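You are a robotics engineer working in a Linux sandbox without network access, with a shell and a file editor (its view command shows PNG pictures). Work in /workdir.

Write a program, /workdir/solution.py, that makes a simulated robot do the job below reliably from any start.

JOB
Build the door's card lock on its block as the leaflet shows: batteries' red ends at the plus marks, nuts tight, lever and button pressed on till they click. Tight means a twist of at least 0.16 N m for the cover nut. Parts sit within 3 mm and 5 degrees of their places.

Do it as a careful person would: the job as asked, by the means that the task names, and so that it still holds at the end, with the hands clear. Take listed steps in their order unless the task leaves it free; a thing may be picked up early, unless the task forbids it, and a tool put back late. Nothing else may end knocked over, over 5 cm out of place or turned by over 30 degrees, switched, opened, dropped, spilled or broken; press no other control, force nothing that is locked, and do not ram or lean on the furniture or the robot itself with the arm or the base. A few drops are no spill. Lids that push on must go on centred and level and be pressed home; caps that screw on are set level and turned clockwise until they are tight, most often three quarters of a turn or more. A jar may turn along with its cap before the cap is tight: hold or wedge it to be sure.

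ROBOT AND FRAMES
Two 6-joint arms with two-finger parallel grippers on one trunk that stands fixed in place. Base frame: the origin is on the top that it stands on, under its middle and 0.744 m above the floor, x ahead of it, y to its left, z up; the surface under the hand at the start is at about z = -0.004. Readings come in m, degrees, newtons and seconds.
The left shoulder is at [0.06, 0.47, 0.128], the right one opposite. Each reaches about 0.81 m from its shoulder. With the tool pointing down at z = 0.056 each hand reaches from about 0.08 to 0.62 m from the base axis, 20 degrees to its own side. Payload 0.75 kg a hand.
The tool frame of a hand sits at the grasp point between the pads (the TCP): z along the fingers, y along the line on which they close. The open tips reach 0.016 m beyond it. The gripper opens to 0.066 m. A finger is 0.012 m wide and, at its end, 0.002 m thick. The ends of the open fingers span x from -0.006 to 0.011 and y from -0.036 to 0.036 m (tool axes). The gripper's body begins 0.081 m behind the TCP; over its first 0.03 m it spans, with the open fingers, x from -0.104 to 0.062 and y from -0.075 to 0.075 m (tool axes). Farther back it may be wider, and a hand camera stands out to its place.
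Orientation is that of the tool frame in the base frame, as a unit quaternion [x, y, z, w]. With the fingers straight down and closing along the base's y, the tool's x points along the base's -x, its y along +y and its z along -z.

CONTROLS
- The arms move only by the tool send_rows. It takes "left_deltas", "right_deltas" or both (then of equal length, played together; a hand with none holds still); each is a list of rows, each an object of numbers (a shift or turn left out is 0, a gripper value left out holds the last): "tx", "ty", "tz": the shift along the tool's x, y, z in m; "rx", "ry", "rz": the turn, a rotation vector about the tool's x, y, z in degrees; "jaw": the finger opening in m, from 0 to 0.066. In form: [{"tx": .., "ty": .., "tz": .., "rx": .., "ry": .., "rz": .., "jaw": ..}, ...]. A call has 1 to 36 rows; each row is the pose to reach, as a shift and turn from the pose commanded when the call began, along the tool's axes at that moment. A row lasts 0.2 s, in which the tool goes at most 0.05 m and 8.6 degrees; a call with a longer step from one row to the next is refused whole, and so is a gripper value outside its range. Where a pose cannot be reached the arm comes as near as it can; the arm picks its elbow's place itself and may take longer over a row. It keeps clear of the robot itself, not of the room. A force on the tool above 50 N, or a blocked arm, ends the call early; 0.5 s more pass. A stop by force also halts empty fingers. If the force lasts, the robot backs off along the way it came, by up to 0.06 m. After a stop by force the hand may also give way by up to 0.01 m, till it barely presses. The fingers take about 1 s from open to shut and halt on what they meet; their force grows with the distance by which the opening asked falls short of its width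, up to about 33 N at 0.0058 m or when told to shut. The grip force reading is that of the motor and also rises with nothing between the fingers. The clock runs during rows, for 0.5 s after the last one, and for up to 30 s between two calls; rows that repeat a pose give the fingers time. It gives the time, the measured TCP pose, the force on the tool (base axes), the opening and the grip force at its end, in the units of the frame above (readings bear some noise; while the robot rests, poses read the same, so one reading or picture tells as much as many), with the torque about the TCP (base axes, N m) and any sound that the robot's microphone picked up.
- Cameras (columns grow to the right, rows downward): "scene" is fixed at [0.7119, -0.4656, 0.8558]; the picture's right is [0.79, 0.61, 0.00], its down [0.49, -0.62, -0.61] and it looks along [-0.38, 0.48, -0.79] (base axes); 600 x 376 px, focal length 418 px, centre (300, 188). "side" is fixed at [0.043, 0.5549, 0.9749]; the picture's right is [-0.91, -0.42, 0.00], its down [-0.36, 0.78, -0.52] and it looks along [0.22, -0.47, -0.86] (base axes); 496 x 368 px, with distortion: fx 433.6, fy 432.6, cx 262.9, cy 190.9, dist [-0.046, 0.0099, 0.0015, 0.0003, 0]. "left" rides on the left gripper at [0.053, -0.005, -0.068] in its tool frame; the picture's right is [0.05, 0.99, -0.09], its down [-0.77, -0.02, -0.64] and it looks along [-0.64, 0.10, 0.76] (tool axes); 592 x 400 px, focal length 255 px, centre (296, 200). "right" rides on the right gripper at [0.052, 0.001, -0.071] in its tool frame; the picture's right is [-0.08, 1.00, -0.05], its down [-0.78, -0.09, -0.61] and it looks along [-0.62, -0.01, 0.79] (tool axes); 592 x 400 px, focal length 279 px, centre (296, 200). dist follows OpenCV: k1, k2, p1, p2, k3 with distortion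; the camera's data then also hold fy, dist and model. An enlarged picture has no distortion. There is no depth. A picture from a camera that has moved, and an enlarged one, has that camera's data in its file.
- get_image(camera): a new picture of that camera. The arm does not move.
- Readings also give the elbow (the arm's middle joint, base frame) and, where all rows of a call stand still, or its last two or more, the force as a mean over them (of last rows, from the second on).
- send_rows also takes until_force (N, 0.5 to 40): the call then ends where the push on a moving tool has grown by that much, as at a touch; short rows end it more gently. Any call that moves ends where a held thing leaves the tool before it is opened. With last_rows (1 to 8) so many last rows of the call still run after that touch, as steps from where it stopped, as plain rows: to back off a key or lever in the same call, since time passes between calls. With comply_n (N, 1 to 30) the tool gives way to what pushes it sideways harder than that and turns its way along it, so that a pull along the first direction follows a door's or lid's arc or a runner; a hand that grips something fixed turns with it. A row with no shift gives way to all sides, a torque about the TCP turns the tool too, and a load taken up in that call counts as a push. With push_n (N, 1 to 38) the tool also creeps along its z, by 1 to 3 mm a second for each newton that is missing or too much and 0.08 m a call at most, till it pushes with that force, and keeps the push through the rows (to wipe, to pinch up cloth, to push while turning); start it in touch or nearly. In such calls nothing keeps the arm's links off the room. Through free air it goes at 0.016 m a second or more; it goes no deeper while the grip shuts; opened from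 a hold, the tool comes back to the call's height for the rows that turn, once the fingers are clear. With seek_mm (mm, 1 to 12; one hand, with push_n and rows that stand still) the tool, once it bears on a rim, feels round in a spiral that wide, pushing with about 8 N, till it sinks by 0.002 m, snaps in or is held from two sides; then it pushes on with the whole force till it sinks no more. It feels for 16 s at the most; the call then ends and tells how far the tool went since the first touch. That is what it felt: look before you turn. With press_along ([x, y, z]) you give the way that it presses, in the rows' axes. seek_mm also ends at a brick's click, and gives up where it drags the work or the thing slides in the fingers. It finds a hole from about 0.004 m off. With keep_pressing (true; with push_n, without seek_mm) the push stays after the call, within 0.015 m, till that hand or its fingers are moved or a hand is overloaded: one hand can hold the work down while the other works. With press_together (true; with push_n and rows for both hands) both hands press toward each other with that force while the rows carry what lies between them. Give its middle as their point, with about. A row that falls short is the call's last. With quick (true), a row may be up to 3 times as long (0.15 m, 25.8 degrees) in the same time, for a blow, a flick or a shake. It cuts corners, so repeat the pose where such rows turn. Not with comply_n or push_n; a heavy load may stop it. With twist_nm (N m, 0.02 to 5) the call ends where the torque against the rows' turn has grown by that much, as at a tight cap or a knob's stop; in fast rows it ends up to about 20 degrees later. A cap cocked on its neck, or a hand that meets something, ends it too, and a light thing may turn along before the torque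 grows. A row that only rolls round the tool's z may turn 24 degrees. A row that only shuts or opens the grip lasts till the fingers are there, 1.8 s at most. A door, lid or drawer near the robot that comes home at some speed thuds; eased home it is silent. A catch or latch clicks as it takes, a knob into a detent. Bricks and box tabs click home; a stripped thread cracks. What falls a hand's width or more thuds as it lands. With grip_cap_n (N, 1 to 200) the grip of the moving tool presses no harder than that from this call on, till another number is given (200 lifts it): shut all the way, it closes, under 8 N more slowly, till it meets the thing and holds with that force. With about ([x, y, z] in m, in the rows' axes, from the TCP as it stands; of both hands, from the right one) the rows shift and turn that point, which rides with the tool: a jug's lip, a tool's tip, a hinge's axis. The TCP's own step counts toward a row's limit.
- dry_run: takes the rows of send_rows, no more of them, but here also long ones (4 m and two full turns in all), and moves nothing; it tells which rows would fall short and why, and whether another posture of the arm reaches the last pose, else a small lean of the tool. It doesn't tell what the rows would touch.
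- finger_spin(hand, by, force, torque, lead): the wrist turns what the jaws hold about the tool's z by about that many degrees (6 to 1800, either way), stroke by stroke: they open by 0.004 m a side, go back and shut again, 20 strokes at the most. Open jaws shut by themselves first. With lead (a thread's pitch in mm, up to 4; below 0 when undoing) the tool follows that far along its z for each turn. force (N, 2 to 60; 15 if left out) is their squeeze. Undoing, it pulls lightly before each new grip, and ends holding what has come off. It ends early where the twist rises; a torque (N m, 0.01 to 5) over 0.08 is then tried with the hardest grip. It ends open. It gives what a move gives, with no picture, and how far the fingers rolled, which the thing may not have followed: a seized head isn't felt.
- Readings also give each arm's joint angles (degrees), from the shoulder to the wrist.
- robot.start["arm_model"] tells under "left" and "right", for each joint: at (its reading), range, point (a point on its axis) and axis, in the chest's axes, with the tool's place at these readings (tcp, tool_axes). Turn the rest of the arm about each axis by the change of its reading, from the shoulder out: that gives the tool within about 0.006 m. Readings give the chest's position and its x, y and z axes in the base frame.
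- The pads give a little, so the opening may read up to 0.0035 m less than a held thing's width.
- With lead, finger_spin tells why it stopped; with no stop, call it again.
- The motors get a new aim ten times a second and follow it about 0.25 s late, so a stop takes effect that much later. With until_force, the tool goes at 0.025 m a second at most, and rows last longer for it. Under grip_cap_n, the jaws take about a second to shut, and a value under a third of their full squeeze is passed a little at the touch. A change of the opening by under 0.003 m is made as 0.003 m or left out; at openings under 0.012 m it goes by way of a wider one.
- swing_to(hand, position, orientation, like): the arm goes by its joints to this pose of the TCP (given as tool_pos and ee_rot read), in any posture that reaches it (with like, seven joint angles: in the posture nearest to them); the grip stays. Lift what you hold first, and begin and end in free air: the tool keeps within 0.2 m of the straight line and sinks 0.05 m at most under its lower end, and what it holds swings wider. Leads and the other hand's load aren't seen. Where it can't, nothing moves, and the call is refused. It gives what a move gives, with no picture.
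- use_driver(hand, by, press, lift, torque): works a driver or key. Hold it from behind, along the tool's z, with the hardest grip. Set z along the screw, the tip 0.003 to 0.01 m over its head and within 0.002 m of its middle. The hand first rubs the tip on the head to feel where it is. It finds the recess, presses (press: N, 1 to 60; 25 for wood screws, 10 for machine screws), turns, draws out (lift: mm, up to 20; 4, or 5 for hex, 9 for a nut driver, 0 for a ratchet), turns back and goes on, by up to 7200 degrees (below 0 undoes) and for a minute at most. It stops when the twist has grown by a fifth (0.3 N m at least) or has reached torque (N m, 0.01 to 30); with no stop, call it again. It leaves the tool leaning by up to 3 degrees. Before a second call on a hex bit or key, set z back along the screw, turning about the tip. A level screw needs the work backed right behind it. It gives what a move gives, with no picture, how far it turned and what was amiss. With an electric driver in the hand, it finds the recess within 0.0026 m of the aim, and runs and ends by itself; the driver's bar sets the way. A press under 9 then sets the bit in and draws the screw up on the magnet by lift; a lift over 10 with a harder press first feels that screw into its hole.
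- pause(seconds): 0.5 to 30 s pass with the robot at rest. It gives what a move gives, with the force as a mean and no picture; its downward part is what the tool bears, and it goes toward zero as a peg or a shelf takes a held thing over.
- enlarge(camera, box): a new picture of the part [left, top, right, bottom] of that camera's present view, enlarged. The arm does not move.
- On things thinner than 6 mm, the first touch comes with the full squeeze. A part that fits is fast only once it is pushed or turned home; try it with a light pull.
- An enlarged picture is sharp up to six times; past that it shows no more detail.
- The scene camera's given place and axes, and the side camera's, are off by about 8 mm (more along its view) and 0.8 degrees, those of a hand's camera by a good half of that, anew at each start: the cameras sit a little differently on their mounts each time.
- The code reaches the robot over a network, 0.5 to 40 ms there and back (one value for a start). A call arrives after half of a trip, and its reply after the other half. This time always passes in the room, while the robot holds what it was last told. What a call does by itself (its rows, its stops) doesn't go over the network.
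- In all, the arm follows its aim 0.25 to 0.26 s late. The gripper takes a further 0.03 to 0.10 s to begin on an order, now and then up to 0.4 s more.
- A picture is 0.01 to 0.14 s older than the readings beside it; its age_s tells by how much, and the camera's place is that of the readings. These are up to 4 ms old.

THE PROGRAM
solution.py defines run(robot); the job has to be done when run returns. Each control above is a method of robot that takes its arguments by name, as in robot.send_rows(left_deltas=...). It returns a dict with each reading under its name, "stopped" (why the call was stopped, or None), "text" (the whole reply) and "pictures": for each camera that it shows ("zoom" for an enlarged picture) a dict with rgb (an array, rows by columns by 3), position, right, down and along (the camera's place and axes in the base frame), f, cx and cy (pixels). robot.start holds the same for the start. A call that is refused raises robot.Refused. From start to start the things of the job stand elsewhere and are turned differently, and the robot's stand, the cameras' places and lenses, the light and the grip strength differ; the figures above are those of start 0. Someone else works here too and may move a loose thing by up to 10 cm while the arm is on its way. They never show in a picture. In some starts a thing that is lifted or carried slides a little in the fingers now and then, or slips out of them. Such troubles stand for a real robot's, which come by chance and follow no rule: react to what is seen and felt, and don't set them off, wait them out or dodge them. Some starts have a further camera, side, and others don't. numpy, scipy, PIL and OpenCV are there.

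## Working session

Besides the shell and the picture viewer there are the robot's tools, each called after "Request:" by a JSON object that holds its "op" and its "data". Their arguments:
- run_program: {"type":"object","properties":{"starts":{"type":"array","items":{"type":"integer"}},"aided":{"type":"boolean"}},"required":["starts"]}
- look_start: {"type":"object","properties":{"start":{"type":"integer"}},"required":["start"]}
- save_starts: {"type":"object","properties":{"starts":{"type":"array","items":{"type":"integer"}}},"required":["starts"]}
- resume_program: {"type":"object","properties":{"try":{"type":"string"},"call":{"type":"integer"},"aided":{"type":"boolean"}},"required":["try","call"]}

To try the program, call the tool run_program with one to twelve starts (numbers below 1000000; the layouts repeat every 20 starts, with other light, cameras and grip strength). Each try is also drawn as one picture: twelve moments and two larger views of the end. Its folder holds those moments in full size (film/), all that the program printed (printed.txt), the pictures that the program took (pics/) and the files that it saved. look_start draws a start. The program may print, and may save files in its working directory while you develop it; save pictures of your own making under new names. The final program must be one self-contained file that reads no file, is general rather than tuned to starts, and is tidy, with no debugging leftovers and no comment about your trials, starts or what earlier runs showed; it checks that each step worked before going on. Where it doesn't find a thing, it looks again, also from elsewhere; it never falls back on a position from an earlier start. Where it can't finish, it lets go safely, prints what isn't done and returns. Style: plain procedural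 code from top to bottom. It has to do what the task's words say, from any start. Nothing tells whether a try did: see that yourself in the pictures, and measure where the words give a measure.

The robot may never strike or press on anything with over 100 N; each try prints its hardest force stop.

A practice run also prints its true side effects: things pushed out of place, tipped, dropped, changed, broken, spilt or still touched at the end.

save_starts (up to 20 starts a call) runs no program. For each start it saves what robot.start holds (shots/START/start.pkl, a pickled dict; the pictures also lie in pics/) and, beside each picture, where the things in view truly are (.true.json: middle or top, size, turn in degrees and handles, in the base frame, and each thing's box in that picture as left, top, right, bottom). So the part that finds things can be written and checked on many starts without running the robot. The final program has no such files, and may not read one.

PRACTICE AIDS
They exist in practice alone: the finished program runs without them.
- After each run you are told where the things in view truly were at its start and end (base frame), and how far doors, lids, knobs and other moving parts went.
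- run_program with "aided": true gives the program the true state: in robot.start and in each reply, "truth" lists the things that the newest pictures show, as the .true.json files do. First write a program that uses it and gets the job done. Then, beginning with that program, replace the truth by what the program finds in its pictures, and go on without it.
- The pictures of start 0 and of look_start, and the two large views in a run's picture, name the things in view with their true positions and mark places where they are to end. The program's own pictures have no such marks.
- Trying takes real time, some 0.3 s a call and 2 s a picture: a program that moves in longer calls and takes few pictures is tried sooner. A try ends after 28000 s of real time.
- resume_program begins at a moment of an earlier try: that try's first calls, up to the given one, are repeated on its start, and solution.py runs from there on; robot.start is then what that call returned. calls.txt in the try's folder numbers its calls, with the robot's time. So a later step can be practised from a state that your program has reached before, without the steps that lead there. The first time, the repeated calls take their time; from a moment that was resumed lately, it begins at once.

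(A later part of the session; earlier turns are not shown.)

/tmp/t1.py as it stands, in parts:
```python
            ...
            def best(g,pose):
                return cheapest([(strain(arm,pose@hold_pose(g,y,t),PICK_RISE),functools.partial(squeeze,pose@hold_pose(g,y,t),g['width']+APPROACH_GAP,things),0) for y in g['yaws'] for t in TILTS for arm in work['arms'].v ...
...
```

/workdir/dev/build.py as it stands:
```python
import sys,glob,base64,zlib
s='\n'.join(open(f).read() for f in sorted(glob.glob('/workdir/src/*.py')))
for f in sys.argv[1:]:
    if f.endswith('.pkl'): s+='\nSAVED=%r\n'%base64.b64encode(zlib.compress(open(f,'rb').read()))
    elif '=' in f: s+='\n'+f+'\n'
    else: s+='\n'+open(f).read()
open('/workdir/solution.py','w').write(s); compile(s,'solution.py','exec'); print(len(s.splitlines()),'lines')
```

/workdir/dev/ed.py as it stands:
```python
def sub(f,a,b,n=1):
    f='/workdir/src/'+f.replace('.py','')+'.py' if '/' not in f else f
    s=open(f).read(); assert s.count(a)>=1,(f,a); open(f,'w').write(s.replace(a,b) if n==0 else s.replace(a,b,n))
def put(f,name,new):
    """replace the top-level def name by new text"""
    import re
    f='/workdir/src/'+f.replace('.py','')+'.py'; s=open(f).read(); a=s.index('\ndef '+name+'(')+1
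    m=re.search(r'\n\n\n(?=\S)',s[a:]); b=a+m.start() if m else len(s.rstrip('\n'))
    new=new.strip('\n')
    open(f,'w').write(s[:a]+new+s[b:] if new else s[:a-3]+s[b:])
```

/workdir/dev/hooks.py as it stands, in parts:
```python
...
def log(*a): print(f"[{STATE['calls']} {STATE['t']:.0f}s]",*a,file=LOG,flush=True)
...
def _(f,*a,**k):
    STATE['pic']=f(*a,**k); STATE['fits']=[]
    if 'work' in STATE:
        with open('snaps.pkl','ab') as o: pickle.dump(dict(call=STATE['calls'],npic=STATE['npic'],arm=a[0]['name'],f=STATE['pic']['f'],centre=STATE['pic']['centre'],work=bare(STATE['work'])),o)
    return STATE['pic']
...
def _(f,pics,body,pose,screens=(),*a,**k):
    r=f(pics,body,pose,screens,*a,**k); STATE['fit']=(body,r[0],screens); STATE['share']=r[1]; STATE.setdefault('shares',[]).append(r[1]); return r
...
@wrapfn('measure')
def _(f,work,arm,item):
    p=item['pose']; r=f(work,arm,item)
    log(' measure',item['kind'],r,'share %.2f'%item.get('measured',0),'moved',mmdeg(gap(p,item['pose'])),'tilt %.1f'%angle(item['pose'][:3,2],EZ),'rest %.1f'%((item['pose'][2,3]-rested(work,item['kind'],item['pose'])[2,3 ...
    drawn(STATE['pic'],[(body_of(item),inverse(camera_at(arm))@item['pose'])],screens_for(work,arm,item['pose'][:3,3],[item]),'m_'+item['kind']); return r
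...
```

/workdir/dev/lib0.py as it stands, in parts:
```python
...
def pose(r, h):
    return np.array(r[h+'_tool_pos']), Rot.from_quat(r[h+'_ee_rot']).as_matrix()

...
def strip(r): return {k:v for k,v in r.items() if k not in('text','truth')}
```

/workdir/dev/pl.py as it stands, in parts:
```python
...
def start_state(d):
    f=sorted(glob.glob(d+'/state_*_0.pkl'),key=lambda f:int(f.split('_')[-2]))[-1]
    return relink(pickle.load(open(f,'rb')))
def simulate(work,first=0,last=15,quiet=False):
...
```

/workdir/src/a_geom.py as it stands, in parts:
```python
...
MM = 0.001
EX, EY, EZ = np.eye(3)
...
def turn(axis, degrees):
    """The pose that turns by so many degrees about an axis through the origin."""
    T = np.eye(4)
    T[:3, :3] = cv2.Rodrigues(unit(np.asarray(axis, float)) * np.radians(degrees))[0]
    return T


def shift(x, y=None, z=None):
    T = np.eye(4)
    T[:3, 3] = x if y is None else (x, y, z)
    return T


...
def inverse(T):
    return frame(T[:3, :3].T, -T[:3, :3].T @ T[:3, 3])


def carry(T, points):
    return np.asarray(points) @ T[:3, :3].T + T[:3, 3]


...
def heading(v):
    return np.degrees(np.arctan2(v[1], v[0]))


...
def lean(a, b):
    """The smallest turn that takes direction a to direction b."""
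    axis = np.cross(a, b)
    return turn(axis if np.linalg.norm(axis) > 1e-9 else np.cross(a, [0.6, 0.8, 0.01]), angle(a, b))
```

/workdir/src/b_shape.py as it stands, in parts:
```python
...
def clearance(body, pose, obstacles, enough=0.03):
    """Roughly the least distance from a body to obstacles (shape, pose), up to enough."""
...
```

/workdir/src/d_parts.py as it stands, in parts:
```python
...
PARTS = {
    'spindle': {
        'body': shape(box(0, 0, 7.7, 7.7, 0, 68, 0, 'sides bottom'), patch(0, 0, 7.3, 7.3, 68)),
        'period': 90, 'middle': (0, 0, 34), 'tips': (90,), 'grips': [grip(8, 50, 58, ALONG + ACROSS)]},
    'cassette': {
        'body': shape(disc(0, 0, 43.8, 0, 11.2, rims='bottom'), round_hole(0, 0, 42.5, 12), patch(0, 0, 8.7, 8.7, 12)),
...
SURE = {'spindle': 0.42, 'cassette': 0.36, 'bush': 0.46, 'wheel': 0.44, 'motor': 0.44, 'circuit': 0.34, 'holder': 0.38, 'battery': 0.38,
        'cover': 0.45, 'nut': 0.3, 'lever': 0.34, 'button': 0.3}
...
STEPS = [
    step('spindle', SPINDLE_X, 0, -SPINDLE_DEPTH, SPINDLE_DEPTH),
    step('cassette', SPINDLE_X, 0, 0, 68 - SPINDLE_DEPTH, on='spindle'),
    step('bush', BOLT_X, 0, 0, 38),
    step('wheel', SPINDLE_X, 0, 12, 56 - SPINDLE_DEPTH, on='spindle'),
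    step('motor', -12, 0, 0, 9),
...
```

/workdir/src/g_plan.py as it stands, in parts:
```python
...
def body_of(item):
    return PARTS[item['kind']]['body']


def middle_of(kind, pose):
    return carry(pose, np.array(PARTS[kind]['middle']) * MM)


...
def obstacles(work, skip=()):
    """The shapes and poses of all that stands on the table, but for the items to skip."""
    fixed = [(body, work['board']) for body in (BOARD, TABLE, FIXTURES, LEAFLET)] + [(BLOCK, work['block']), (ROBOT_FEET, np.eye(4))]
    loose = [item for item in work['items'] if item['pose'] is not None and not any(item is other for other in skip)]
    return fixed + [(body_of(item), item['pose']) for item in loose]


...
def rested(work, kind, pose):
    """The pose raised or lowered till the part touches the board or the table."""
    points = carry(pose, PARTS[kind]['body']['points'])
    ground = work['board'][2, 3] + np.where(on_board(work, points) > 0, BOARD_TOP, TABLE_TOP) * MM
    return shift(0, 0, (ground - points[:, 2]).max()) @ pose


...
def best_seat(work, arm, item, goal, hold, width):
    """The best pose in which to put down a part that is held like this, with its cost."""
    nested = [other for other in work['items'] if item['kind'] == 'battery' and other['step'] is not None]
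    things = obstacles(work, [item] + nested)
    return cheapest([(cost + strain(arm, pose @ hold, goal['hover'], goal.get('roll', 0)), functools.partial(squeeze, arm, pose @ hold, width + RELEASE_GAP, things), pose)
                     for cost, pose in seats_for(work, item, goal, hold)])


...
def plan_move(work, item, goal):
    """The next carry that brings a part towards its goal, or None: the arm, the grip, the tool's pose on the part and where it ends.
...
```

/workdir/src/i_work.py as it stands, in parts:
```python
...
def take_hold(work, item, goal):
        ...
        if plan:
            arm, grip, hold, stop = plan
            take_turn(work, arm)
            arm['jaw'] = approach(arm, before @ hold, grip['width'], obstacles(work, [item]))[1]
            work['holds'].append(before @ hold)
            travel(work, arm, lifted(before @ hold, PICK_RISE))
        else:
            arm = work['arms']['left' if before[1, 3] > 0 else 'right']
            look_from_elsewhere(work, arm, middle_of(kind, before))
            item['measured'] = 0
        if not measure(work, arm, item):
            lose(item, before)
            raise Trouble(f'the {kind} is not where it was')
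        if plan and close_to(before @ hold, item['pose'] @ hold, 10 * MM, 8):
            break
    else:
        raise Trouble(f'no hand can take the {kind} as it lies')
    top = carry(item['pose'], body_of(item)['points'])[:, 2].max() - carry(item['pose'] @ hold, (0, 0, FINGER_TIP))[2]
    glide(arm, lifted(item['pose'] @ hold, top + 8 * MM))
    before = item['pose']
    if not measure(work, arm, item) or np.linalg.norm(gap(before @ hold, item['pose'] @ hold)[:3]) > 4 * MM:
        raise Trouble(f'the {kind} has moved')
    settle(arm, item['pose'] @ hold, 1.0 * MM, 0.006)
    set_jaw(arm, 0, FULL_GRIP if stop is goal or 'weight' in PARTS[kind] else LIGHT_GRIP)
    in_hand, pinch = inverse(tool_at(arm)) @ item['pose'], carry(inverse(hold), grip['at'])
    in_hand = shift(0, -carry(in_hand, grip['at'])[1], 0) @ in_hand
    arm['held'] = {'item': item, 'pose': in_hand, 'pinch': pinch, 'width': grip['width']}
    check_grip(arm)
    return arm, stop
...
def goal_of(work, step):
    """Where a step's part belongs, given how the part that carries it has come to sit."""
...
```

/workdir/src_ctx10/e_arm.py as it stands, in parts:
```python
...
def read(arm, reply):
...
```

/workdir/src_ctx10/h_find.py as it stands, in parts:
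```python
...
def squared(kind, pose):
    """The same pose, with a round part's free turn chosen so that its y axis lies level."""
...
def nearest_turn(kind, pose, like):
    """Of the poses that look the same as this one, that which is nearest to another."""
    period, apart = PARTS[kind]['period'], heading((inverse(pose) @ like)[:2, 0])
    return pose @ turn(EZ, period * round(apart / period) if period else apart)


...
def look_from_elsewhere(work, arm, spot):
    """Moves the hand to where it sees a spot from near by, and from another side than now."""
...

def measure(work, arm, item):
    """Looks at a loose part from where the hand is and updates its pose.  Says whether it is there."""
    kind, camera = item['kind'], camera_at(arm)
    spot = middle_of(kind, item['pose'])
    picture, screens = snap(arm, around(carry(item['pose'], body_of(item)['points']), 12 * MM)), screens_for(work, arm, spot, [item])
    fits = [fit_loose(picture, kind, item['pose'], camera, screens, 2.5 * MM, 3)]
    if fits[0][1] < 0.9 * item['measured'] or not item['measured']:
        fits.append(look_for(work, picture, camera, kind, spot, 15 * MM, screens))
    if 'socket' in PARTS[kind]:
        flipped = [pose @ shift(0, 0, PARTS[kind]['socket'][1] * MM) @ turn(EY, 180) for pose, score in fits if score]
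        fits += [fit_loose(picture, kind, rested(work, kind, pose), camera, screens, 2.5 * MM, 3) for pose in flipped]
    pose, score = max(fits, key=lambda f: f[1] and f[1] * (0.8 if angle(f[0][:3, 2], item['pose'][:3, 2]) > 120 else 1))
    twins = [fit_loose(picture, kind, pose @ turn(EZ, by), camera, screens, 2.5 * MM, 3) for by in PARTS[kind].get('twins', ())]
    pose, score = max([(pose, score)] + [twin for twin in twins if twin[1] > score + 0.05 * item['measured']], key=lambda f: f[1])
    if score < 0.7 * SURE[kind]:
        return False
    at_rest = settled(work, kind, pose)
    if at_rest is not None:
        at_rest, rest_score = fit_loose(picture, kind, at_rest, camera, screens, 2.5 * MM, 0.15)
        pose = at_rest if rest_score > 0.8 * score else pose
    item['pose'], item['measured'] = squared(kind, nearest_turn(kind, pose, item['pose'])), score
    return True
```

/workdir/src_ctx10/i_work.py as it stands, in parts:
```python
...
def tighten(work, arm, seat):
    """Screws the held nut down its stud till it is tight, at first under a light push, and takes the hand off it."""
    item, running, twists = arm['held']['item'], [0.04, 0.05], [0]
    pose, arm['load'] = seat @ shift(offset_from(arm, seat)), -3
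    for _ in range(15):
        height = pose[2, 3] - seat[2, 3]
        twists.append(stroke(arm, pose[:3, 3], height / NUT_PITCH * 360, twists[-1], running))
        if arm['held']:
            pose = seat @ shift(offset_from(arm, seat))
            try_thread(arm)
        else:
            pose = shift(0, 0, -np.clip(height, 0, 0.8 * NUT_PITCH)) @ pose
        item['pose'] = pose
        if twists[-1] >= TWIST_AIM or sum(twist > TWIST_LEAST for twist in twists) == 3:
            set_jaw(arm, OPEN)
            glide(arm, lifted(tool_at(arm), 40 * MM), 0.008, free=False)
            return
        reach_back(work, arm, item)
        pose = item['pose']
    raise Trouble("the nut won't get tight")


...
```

View /workdir/v/a.png

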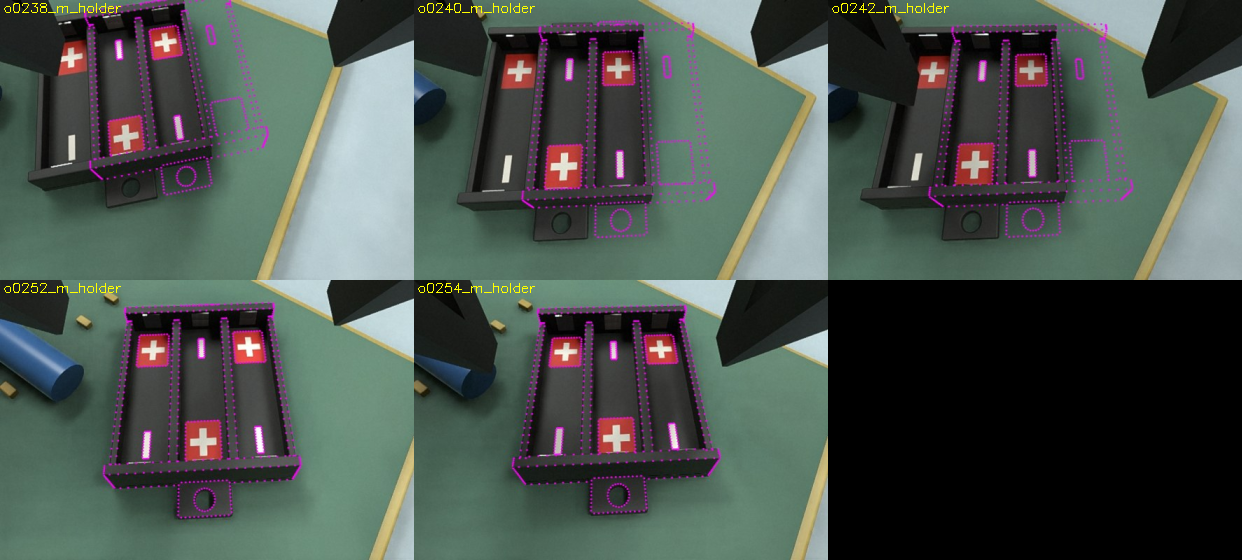

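```bash
cd /workdir && cat > /tmp/e.py <<'E'
exec(open('/workdir/dev/ed.py').read())
sub('i_work',"""            look_from_elsewhere(work, arm, middle_of(kind, before))
            item['measured'] = 0
        if not measure""","""            look_from_elsewhere(work, arm, middle_of(kind, before))
        item['measured'] = 0
        if not measure""")
sub('h_find',"kind, spot, 15 * MM, screens))","kind, spot, 20 * MM, screens))")
E
python3 /tmp/e.py; grep -n "measured" src/*.py
```

```text
src/h_find.py:197:    item['pose'], item['measured'] = pose, 0
src/h_find.py:279:    if fits[0][1] < 0.9 * item['measured'] or not item['measured']:
src/h_find.py:286:    pose, score = max([(pose, score)] + [twin for twin in twins if twin[1] > score + 0.05 * item['measured']], key=lambda f: f[1])
src/h_find.py:293:    item['pose'], item['measured'] = squared(kind, nearest_turn(kind, pose, item['pose'])), score
src/i_work.py:22:        item['measured'] = 0
src/i_work.py:169:    item['pose'], item['measured'] = rested(work, item['kind'], seat @ lean(EZ, stop['pose'][:3, 2] @ seat[:3, :3])), 0
src/i_work.py:371:    item['measured'], item['pose'] = best[0], work['block'] @ best[1]
src/i_work.py:372:    if item['measured'] < 0.5 * SURE[kind]:
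src/j_start.py:68:            'items': [{'kind': step['kind'], 'pose': None, 'step': None, 'measured': 0, 'last seen': None} for step in STEPS]}
```

```bash
cd /workdir && cat > /tmp/e.py <<'E'
exec(open('/workdir/dev/ed.py').read())
sub('i_work',"""        item['measured'] = 0
        if not measure(work, arm, item):""","""        score = measure(work, arm, item)
        if not score:""")
sub('i_work',"if not measure(work, arm, item) or np","if not measure(work, arm, item, score) or np")
sub('i_work',"item['pose'], item['measured'] = rested(work, item['kind'], seat @ lean(EZ, stop['pose'][:3, 2] @ seat[:3, :3])), 0","item['pose'] = rested(work, item['kind'], seat @ lean(EZ, stop['pose'][:3, 2] @ seat[:3, :3]))")
sub('i_work',"""    item['measured'], item['pose'] = best[0], work['block'] @ best[1]
    if item['measured'] <""","""    item['pose'] = work['block'] @ best[1]
    if best[0] <""")
sub('j_start'," 'measured': 0,","")
sub('h_find',"item['pose'], item['measured'] = pose, 0","item['pose'] = pose")
sub('h_find','''def measure(work, arm, item):
    """Looks at a loose part from where the hand is and updates its pose.  Says whether it is there."""''','''def measure(work, arm, item, last_score=0):
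    """Looks at a loose part from where the hand is and updates its pose.  Gives a score for the sighting, 0 if it is not there."""''')
sub('h_find',"0.9 * item['measured'] or not item['measured']","0.9 * last_score or not last_score")
sub('h_find',"0.05 * item['measured']","0.05 * last_score")
sub('h_find',"""    if score < 0.7 * SURE[kind]:
        return False""","""    if score < 0.7 * SURE[kind]:
        return 0""")
sub('h_find',"""    item['pose'], item['measured'] = squared(kind, nearest_turn(kind, pose, item['pose'])), score
    return True""","""    item['pose'] = squared(kind, nearest_turn(kind, pose, item['pose']))
    return score""")
s=open('/workdir/dev/hooks.py').read()
s=s.replace("""def _(f,work,arm,item):
    p=item['pose']; r=f(work,arm,item)
    log(' measure',item['kind'],r,'share %.2f'%item.get('measured',0)""","""def _(f,work,arm,item,*a):
    p=item['pose']; r=f(work,arm,item,*a)
    log(' measure',item['kind'],bool(r),'share %.2f'%r""")
open('/workdir/dev/hooks.py','w').write(s)
E
python3 /tmp/e.py; grep -H "TROUBLE.*\(slipped\|not in the fingers\|made out in the f\)" runs/0{29,3?,4?}_*/log.txt | cut -c1-175; grep -h "held share" runs/0{38,41}_*/log.txt | python3 -c "
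import sys,re,numpy as np
for l in sys.stdin:
    v=np.array(re.findall(r'-?\d+\.\d*',l.split('moved')[1]),float)
    if np.linalg.norm(v[:3])>2.5 or np.linalg.norm(v[3:])>5: print(l.strip()[:120])
" | head -40
```

```text
runs/032_start60/log.txt:[100 205s] TROUBLE the cassette is not in the fingers as it should be ['do_step', 'pick', 'measure_held', 'check_grip']
runs/032_start63/log.txt:[110 221s] TROUBLE the spindle is not in the fingers as it should be ['do_step', 'pick', 'check_grip']
runs/033_start68/log.txt:[542 961s] TROUBLE the nut can't be made out in the fingers ['do_step', 'bring', 'lift_off', 'measure_held']
runs/033_start73/log.txt:[608 1142s] TROUBLE the nut can't be made out in the fingers ['do_step', 'bring', 'lift_off', 'measure_held']
runs/033_start73/log.txt:[628 1171s] TROUBLE the nut can't be made out in the fingers ['do_step', 'bring', 'lift_off', 'measure_held']
runs/038_start80/log.txt:[196 376s] TROUBLE the circuit is not in the fingers as it should be ['do_step', 'bring', 'take_hold', 'check_grip']
runs/038_start80/log.txt:[211 404s] TROUBLE the circuit is not in the fingers as it should be ['do_step', 'bring', 'take_hold', 'check_grip']
runs/038_start80/log.txt:[227 442s] TROUBLE the circuit is not in the fingers as it should be ['do_step', 'bring', 'take_hold', 'check_grip']
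runs/038_start85/log.txt:[212 396s] TROUBLE the circuit is not in the fingers as it should be ['do_step', 'bring', 'take_hold', 'check_grip']
runs/038_start85/log.txt:[235 450s] TROUBLE the circuit is not in the fingers as it should be ['do_step', 'bring', 'take_hold', 'check_grip']
runs/038_start86/log.txt:[697 1292s] TROUBLE the button is not in the fingers as it should be ['do_step', 'bring', 'take_hold', 'check_grip']
runs/038_start86/log.txt:[718 1342s] TROUBLE the button is not in the fingers as it should be ['do_step', 'bring', 'take_hold', 'check_grip']
runs/041_start91/log.txt:[365 648s] TROUBLE the cover slipped out of the fingers ['do_step', 'bring', 'insert', 'come_over', 'travel', 'follow', 'drive']
runs/041_start97/log.txt:[244 438s] TROUBLE the holder is not in the fingers as it should be ['do_step', 'bring', 'take_hold', 'check_grip']
[83 170s]  held share 0.71/0.80 open 6.8 moved [-1.18  0.19  3.89  0.23  1.62  0.12]
[73 148s]  held share 0.63/0.74 open 6.8 moved [-1.58  0.49  5.2  -0.22  1.81  0.23]
[76 160s]  held share 0.70/0.81 open 6.8 moved [ 1.16  0.45 -3.32 -0.09 -0.97 -0.36]
[137 264s]  held share 0.44/0.84 open 21.3 moved [-0.01 -0.01  3.46  0.01  0.01 -0.  ]
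[78 164s]  held share 0.72/0.84 open 6.8 moved [-2.5  -0.08  6.91  0.11  2.32 -0.01]
[603 990s]  held share 0.41/0.54 open 19.0 moved [ 4.26  0.07  0.82 -0.07 -4.56  0.3 ]
[605 997s]  held share 0.12/0.41 open 19.0 moved [-3.48  0.16 -0.61 -1.12  7.95  0.51]
[99 202s]  held share 0.49/0.67 open 42.2 moved [ 0.48  0.02  2.91 -0.14  0.53 -0.19]
[660 1197s]  held share 0.40/0.49 open 21.1 moved [ 0.17  0.28  2.96 -0.31 -2.32  0.06]
[78 160s]  held share 0.74/0.83 open 6.7 moved [-1.11  0.31  2.5  -0.3   0.74  0.06]
[231 422s]  held share 0.25/0.75 open 53.2 moved [ 0.05  0.02  6.91 -0.04  1.71  0.18]
[230 415s]  held share 0.22/0.70 open 53.0 moved [-0.52 -0.04  6.94  0.37  2.55  0.  ]
[687 1253s]  held share 0.31/0.60 open 24.8 moved [-1.11  0.49  4.28 -1.97  1.63  0.08]
[733 1271s]  held share 0.35/0.44 open 21.3 moved [-0.28 -0.23  3.16  0.38 -2.61  0.24]
[919 1334s]  held share 0.61/0.70 open 24.2 moved [-1.71 -0.14 -0.86  0.5  -5.94  0.3 ]
```

```bash
cd /workdir && cat > dev/mc.py <<'E'
exec(open('/workdir/dev/pl.py').read().split("if __name__")[0])
rng=np.random.default_rng(int(sys.argv[1]))
for d in sys.argv[2:]:
    base=start_state(d)
    for n,step in enumerate(STEPS):
      for rep in range(2):
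        work=start_state(d); simulate(work,99,n)
        items=[i for i in work['items'] if i['kind']==step['kind'] and i['step'] is None and i['pose'] is not None]
        if not items or step['kind']=='spindle': continue
        item=items[0]; kind=item['kind']; things=obstacles(work,[item])[2:]
        for _ in range(30):
            a=rng.uniform(0,360); r=rng.uniform(.03,.1); mid=middle_of(kind,item['pose'])+r*turn(EZ,a)[:3,0]
            pose=rested(work,kind,shift(mid)@turn(EZ,heading(item['pose'][:3,0])+rng.uniform(-25,25))@shift(-np.array(PARTS[kind]['middle'])*MM))
            if clearance(body_of(item),pose,things)>0.008: break
        else: continue
        item['pose']=pose; t=time.time(); s=''; goal=goal_of(work,step)
        for k in range(5):
            p=plan_move(work,item,goal)
            if p is None: s+='NONE'; break
            arm,grip,hold,stop=p; s+=arm['name'][0]
            if stop is goal: break
            seat=best_seat(work,arm,item,stop,hold,grip['width'])[1]
            item['pose']=rested(work,kind,seat@lean(EZ,stop['pose'][:3,2]@seat[:3,:3]))
        print(d[-3:],n,kind,(mid[:2]*1000).round(),'blk',(carry(inverse(work['block']),mid)[:2]*1000).round(),'room %.0f'%(1000*clearance(body_of(item),pose,things,0.06)),s,'%.0fs'%(time.time()-t),flush=True)
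        if 'NONE' in s or len(s)>3:
            item['pose']=pose
            for a in work['arms'].values(): a.pop('robot')
            pickle.dump((work,n),open('mc/%s_%d_%d.pkl'%(d[-3:],n,rep),'wb'))
E
mkdir -p mc; export OMP_NUM_THREADS=1 OPENBLAS_NUM_THREADS=1; (nohup python3 dev/mc.py 1 runs/041_start* > mc/a.txt 2>&1 &); (nohup python3 dev/mc.py 2 runs/038_start* runs/033_start7[2-5] > mc/b.txt 2>&1 &); python3 dev/build.py dev/hooks.py dev/x6.py ATTEMPTS=6; sleep 45; cat mc/a.txt | head -5; cat dev/x6.py
```

```text
2250 lines
100 1 cassette [293. 453.] blk [-406.  -86.] room 49 l 0s
100 1 cassette [438. 444.] blk [-388.   58.] room 29 l 0s
100 2 bush [523. 395.] blk [-334.  139.] room 48 l 0s
100 2 bush [400. 456.] blk [-402.   21.] room 60 l 0s
100 3 wheel [425. 359.] blk [-304.   39.] room 31 l 0s
@wrapfn('run')
def _(f,robot):
    try: f(Spy(robot))
    except Exception: log(traceback.format_exc()); print('CRASH')
    log('END cpu %.0f'%time.process_time())
```

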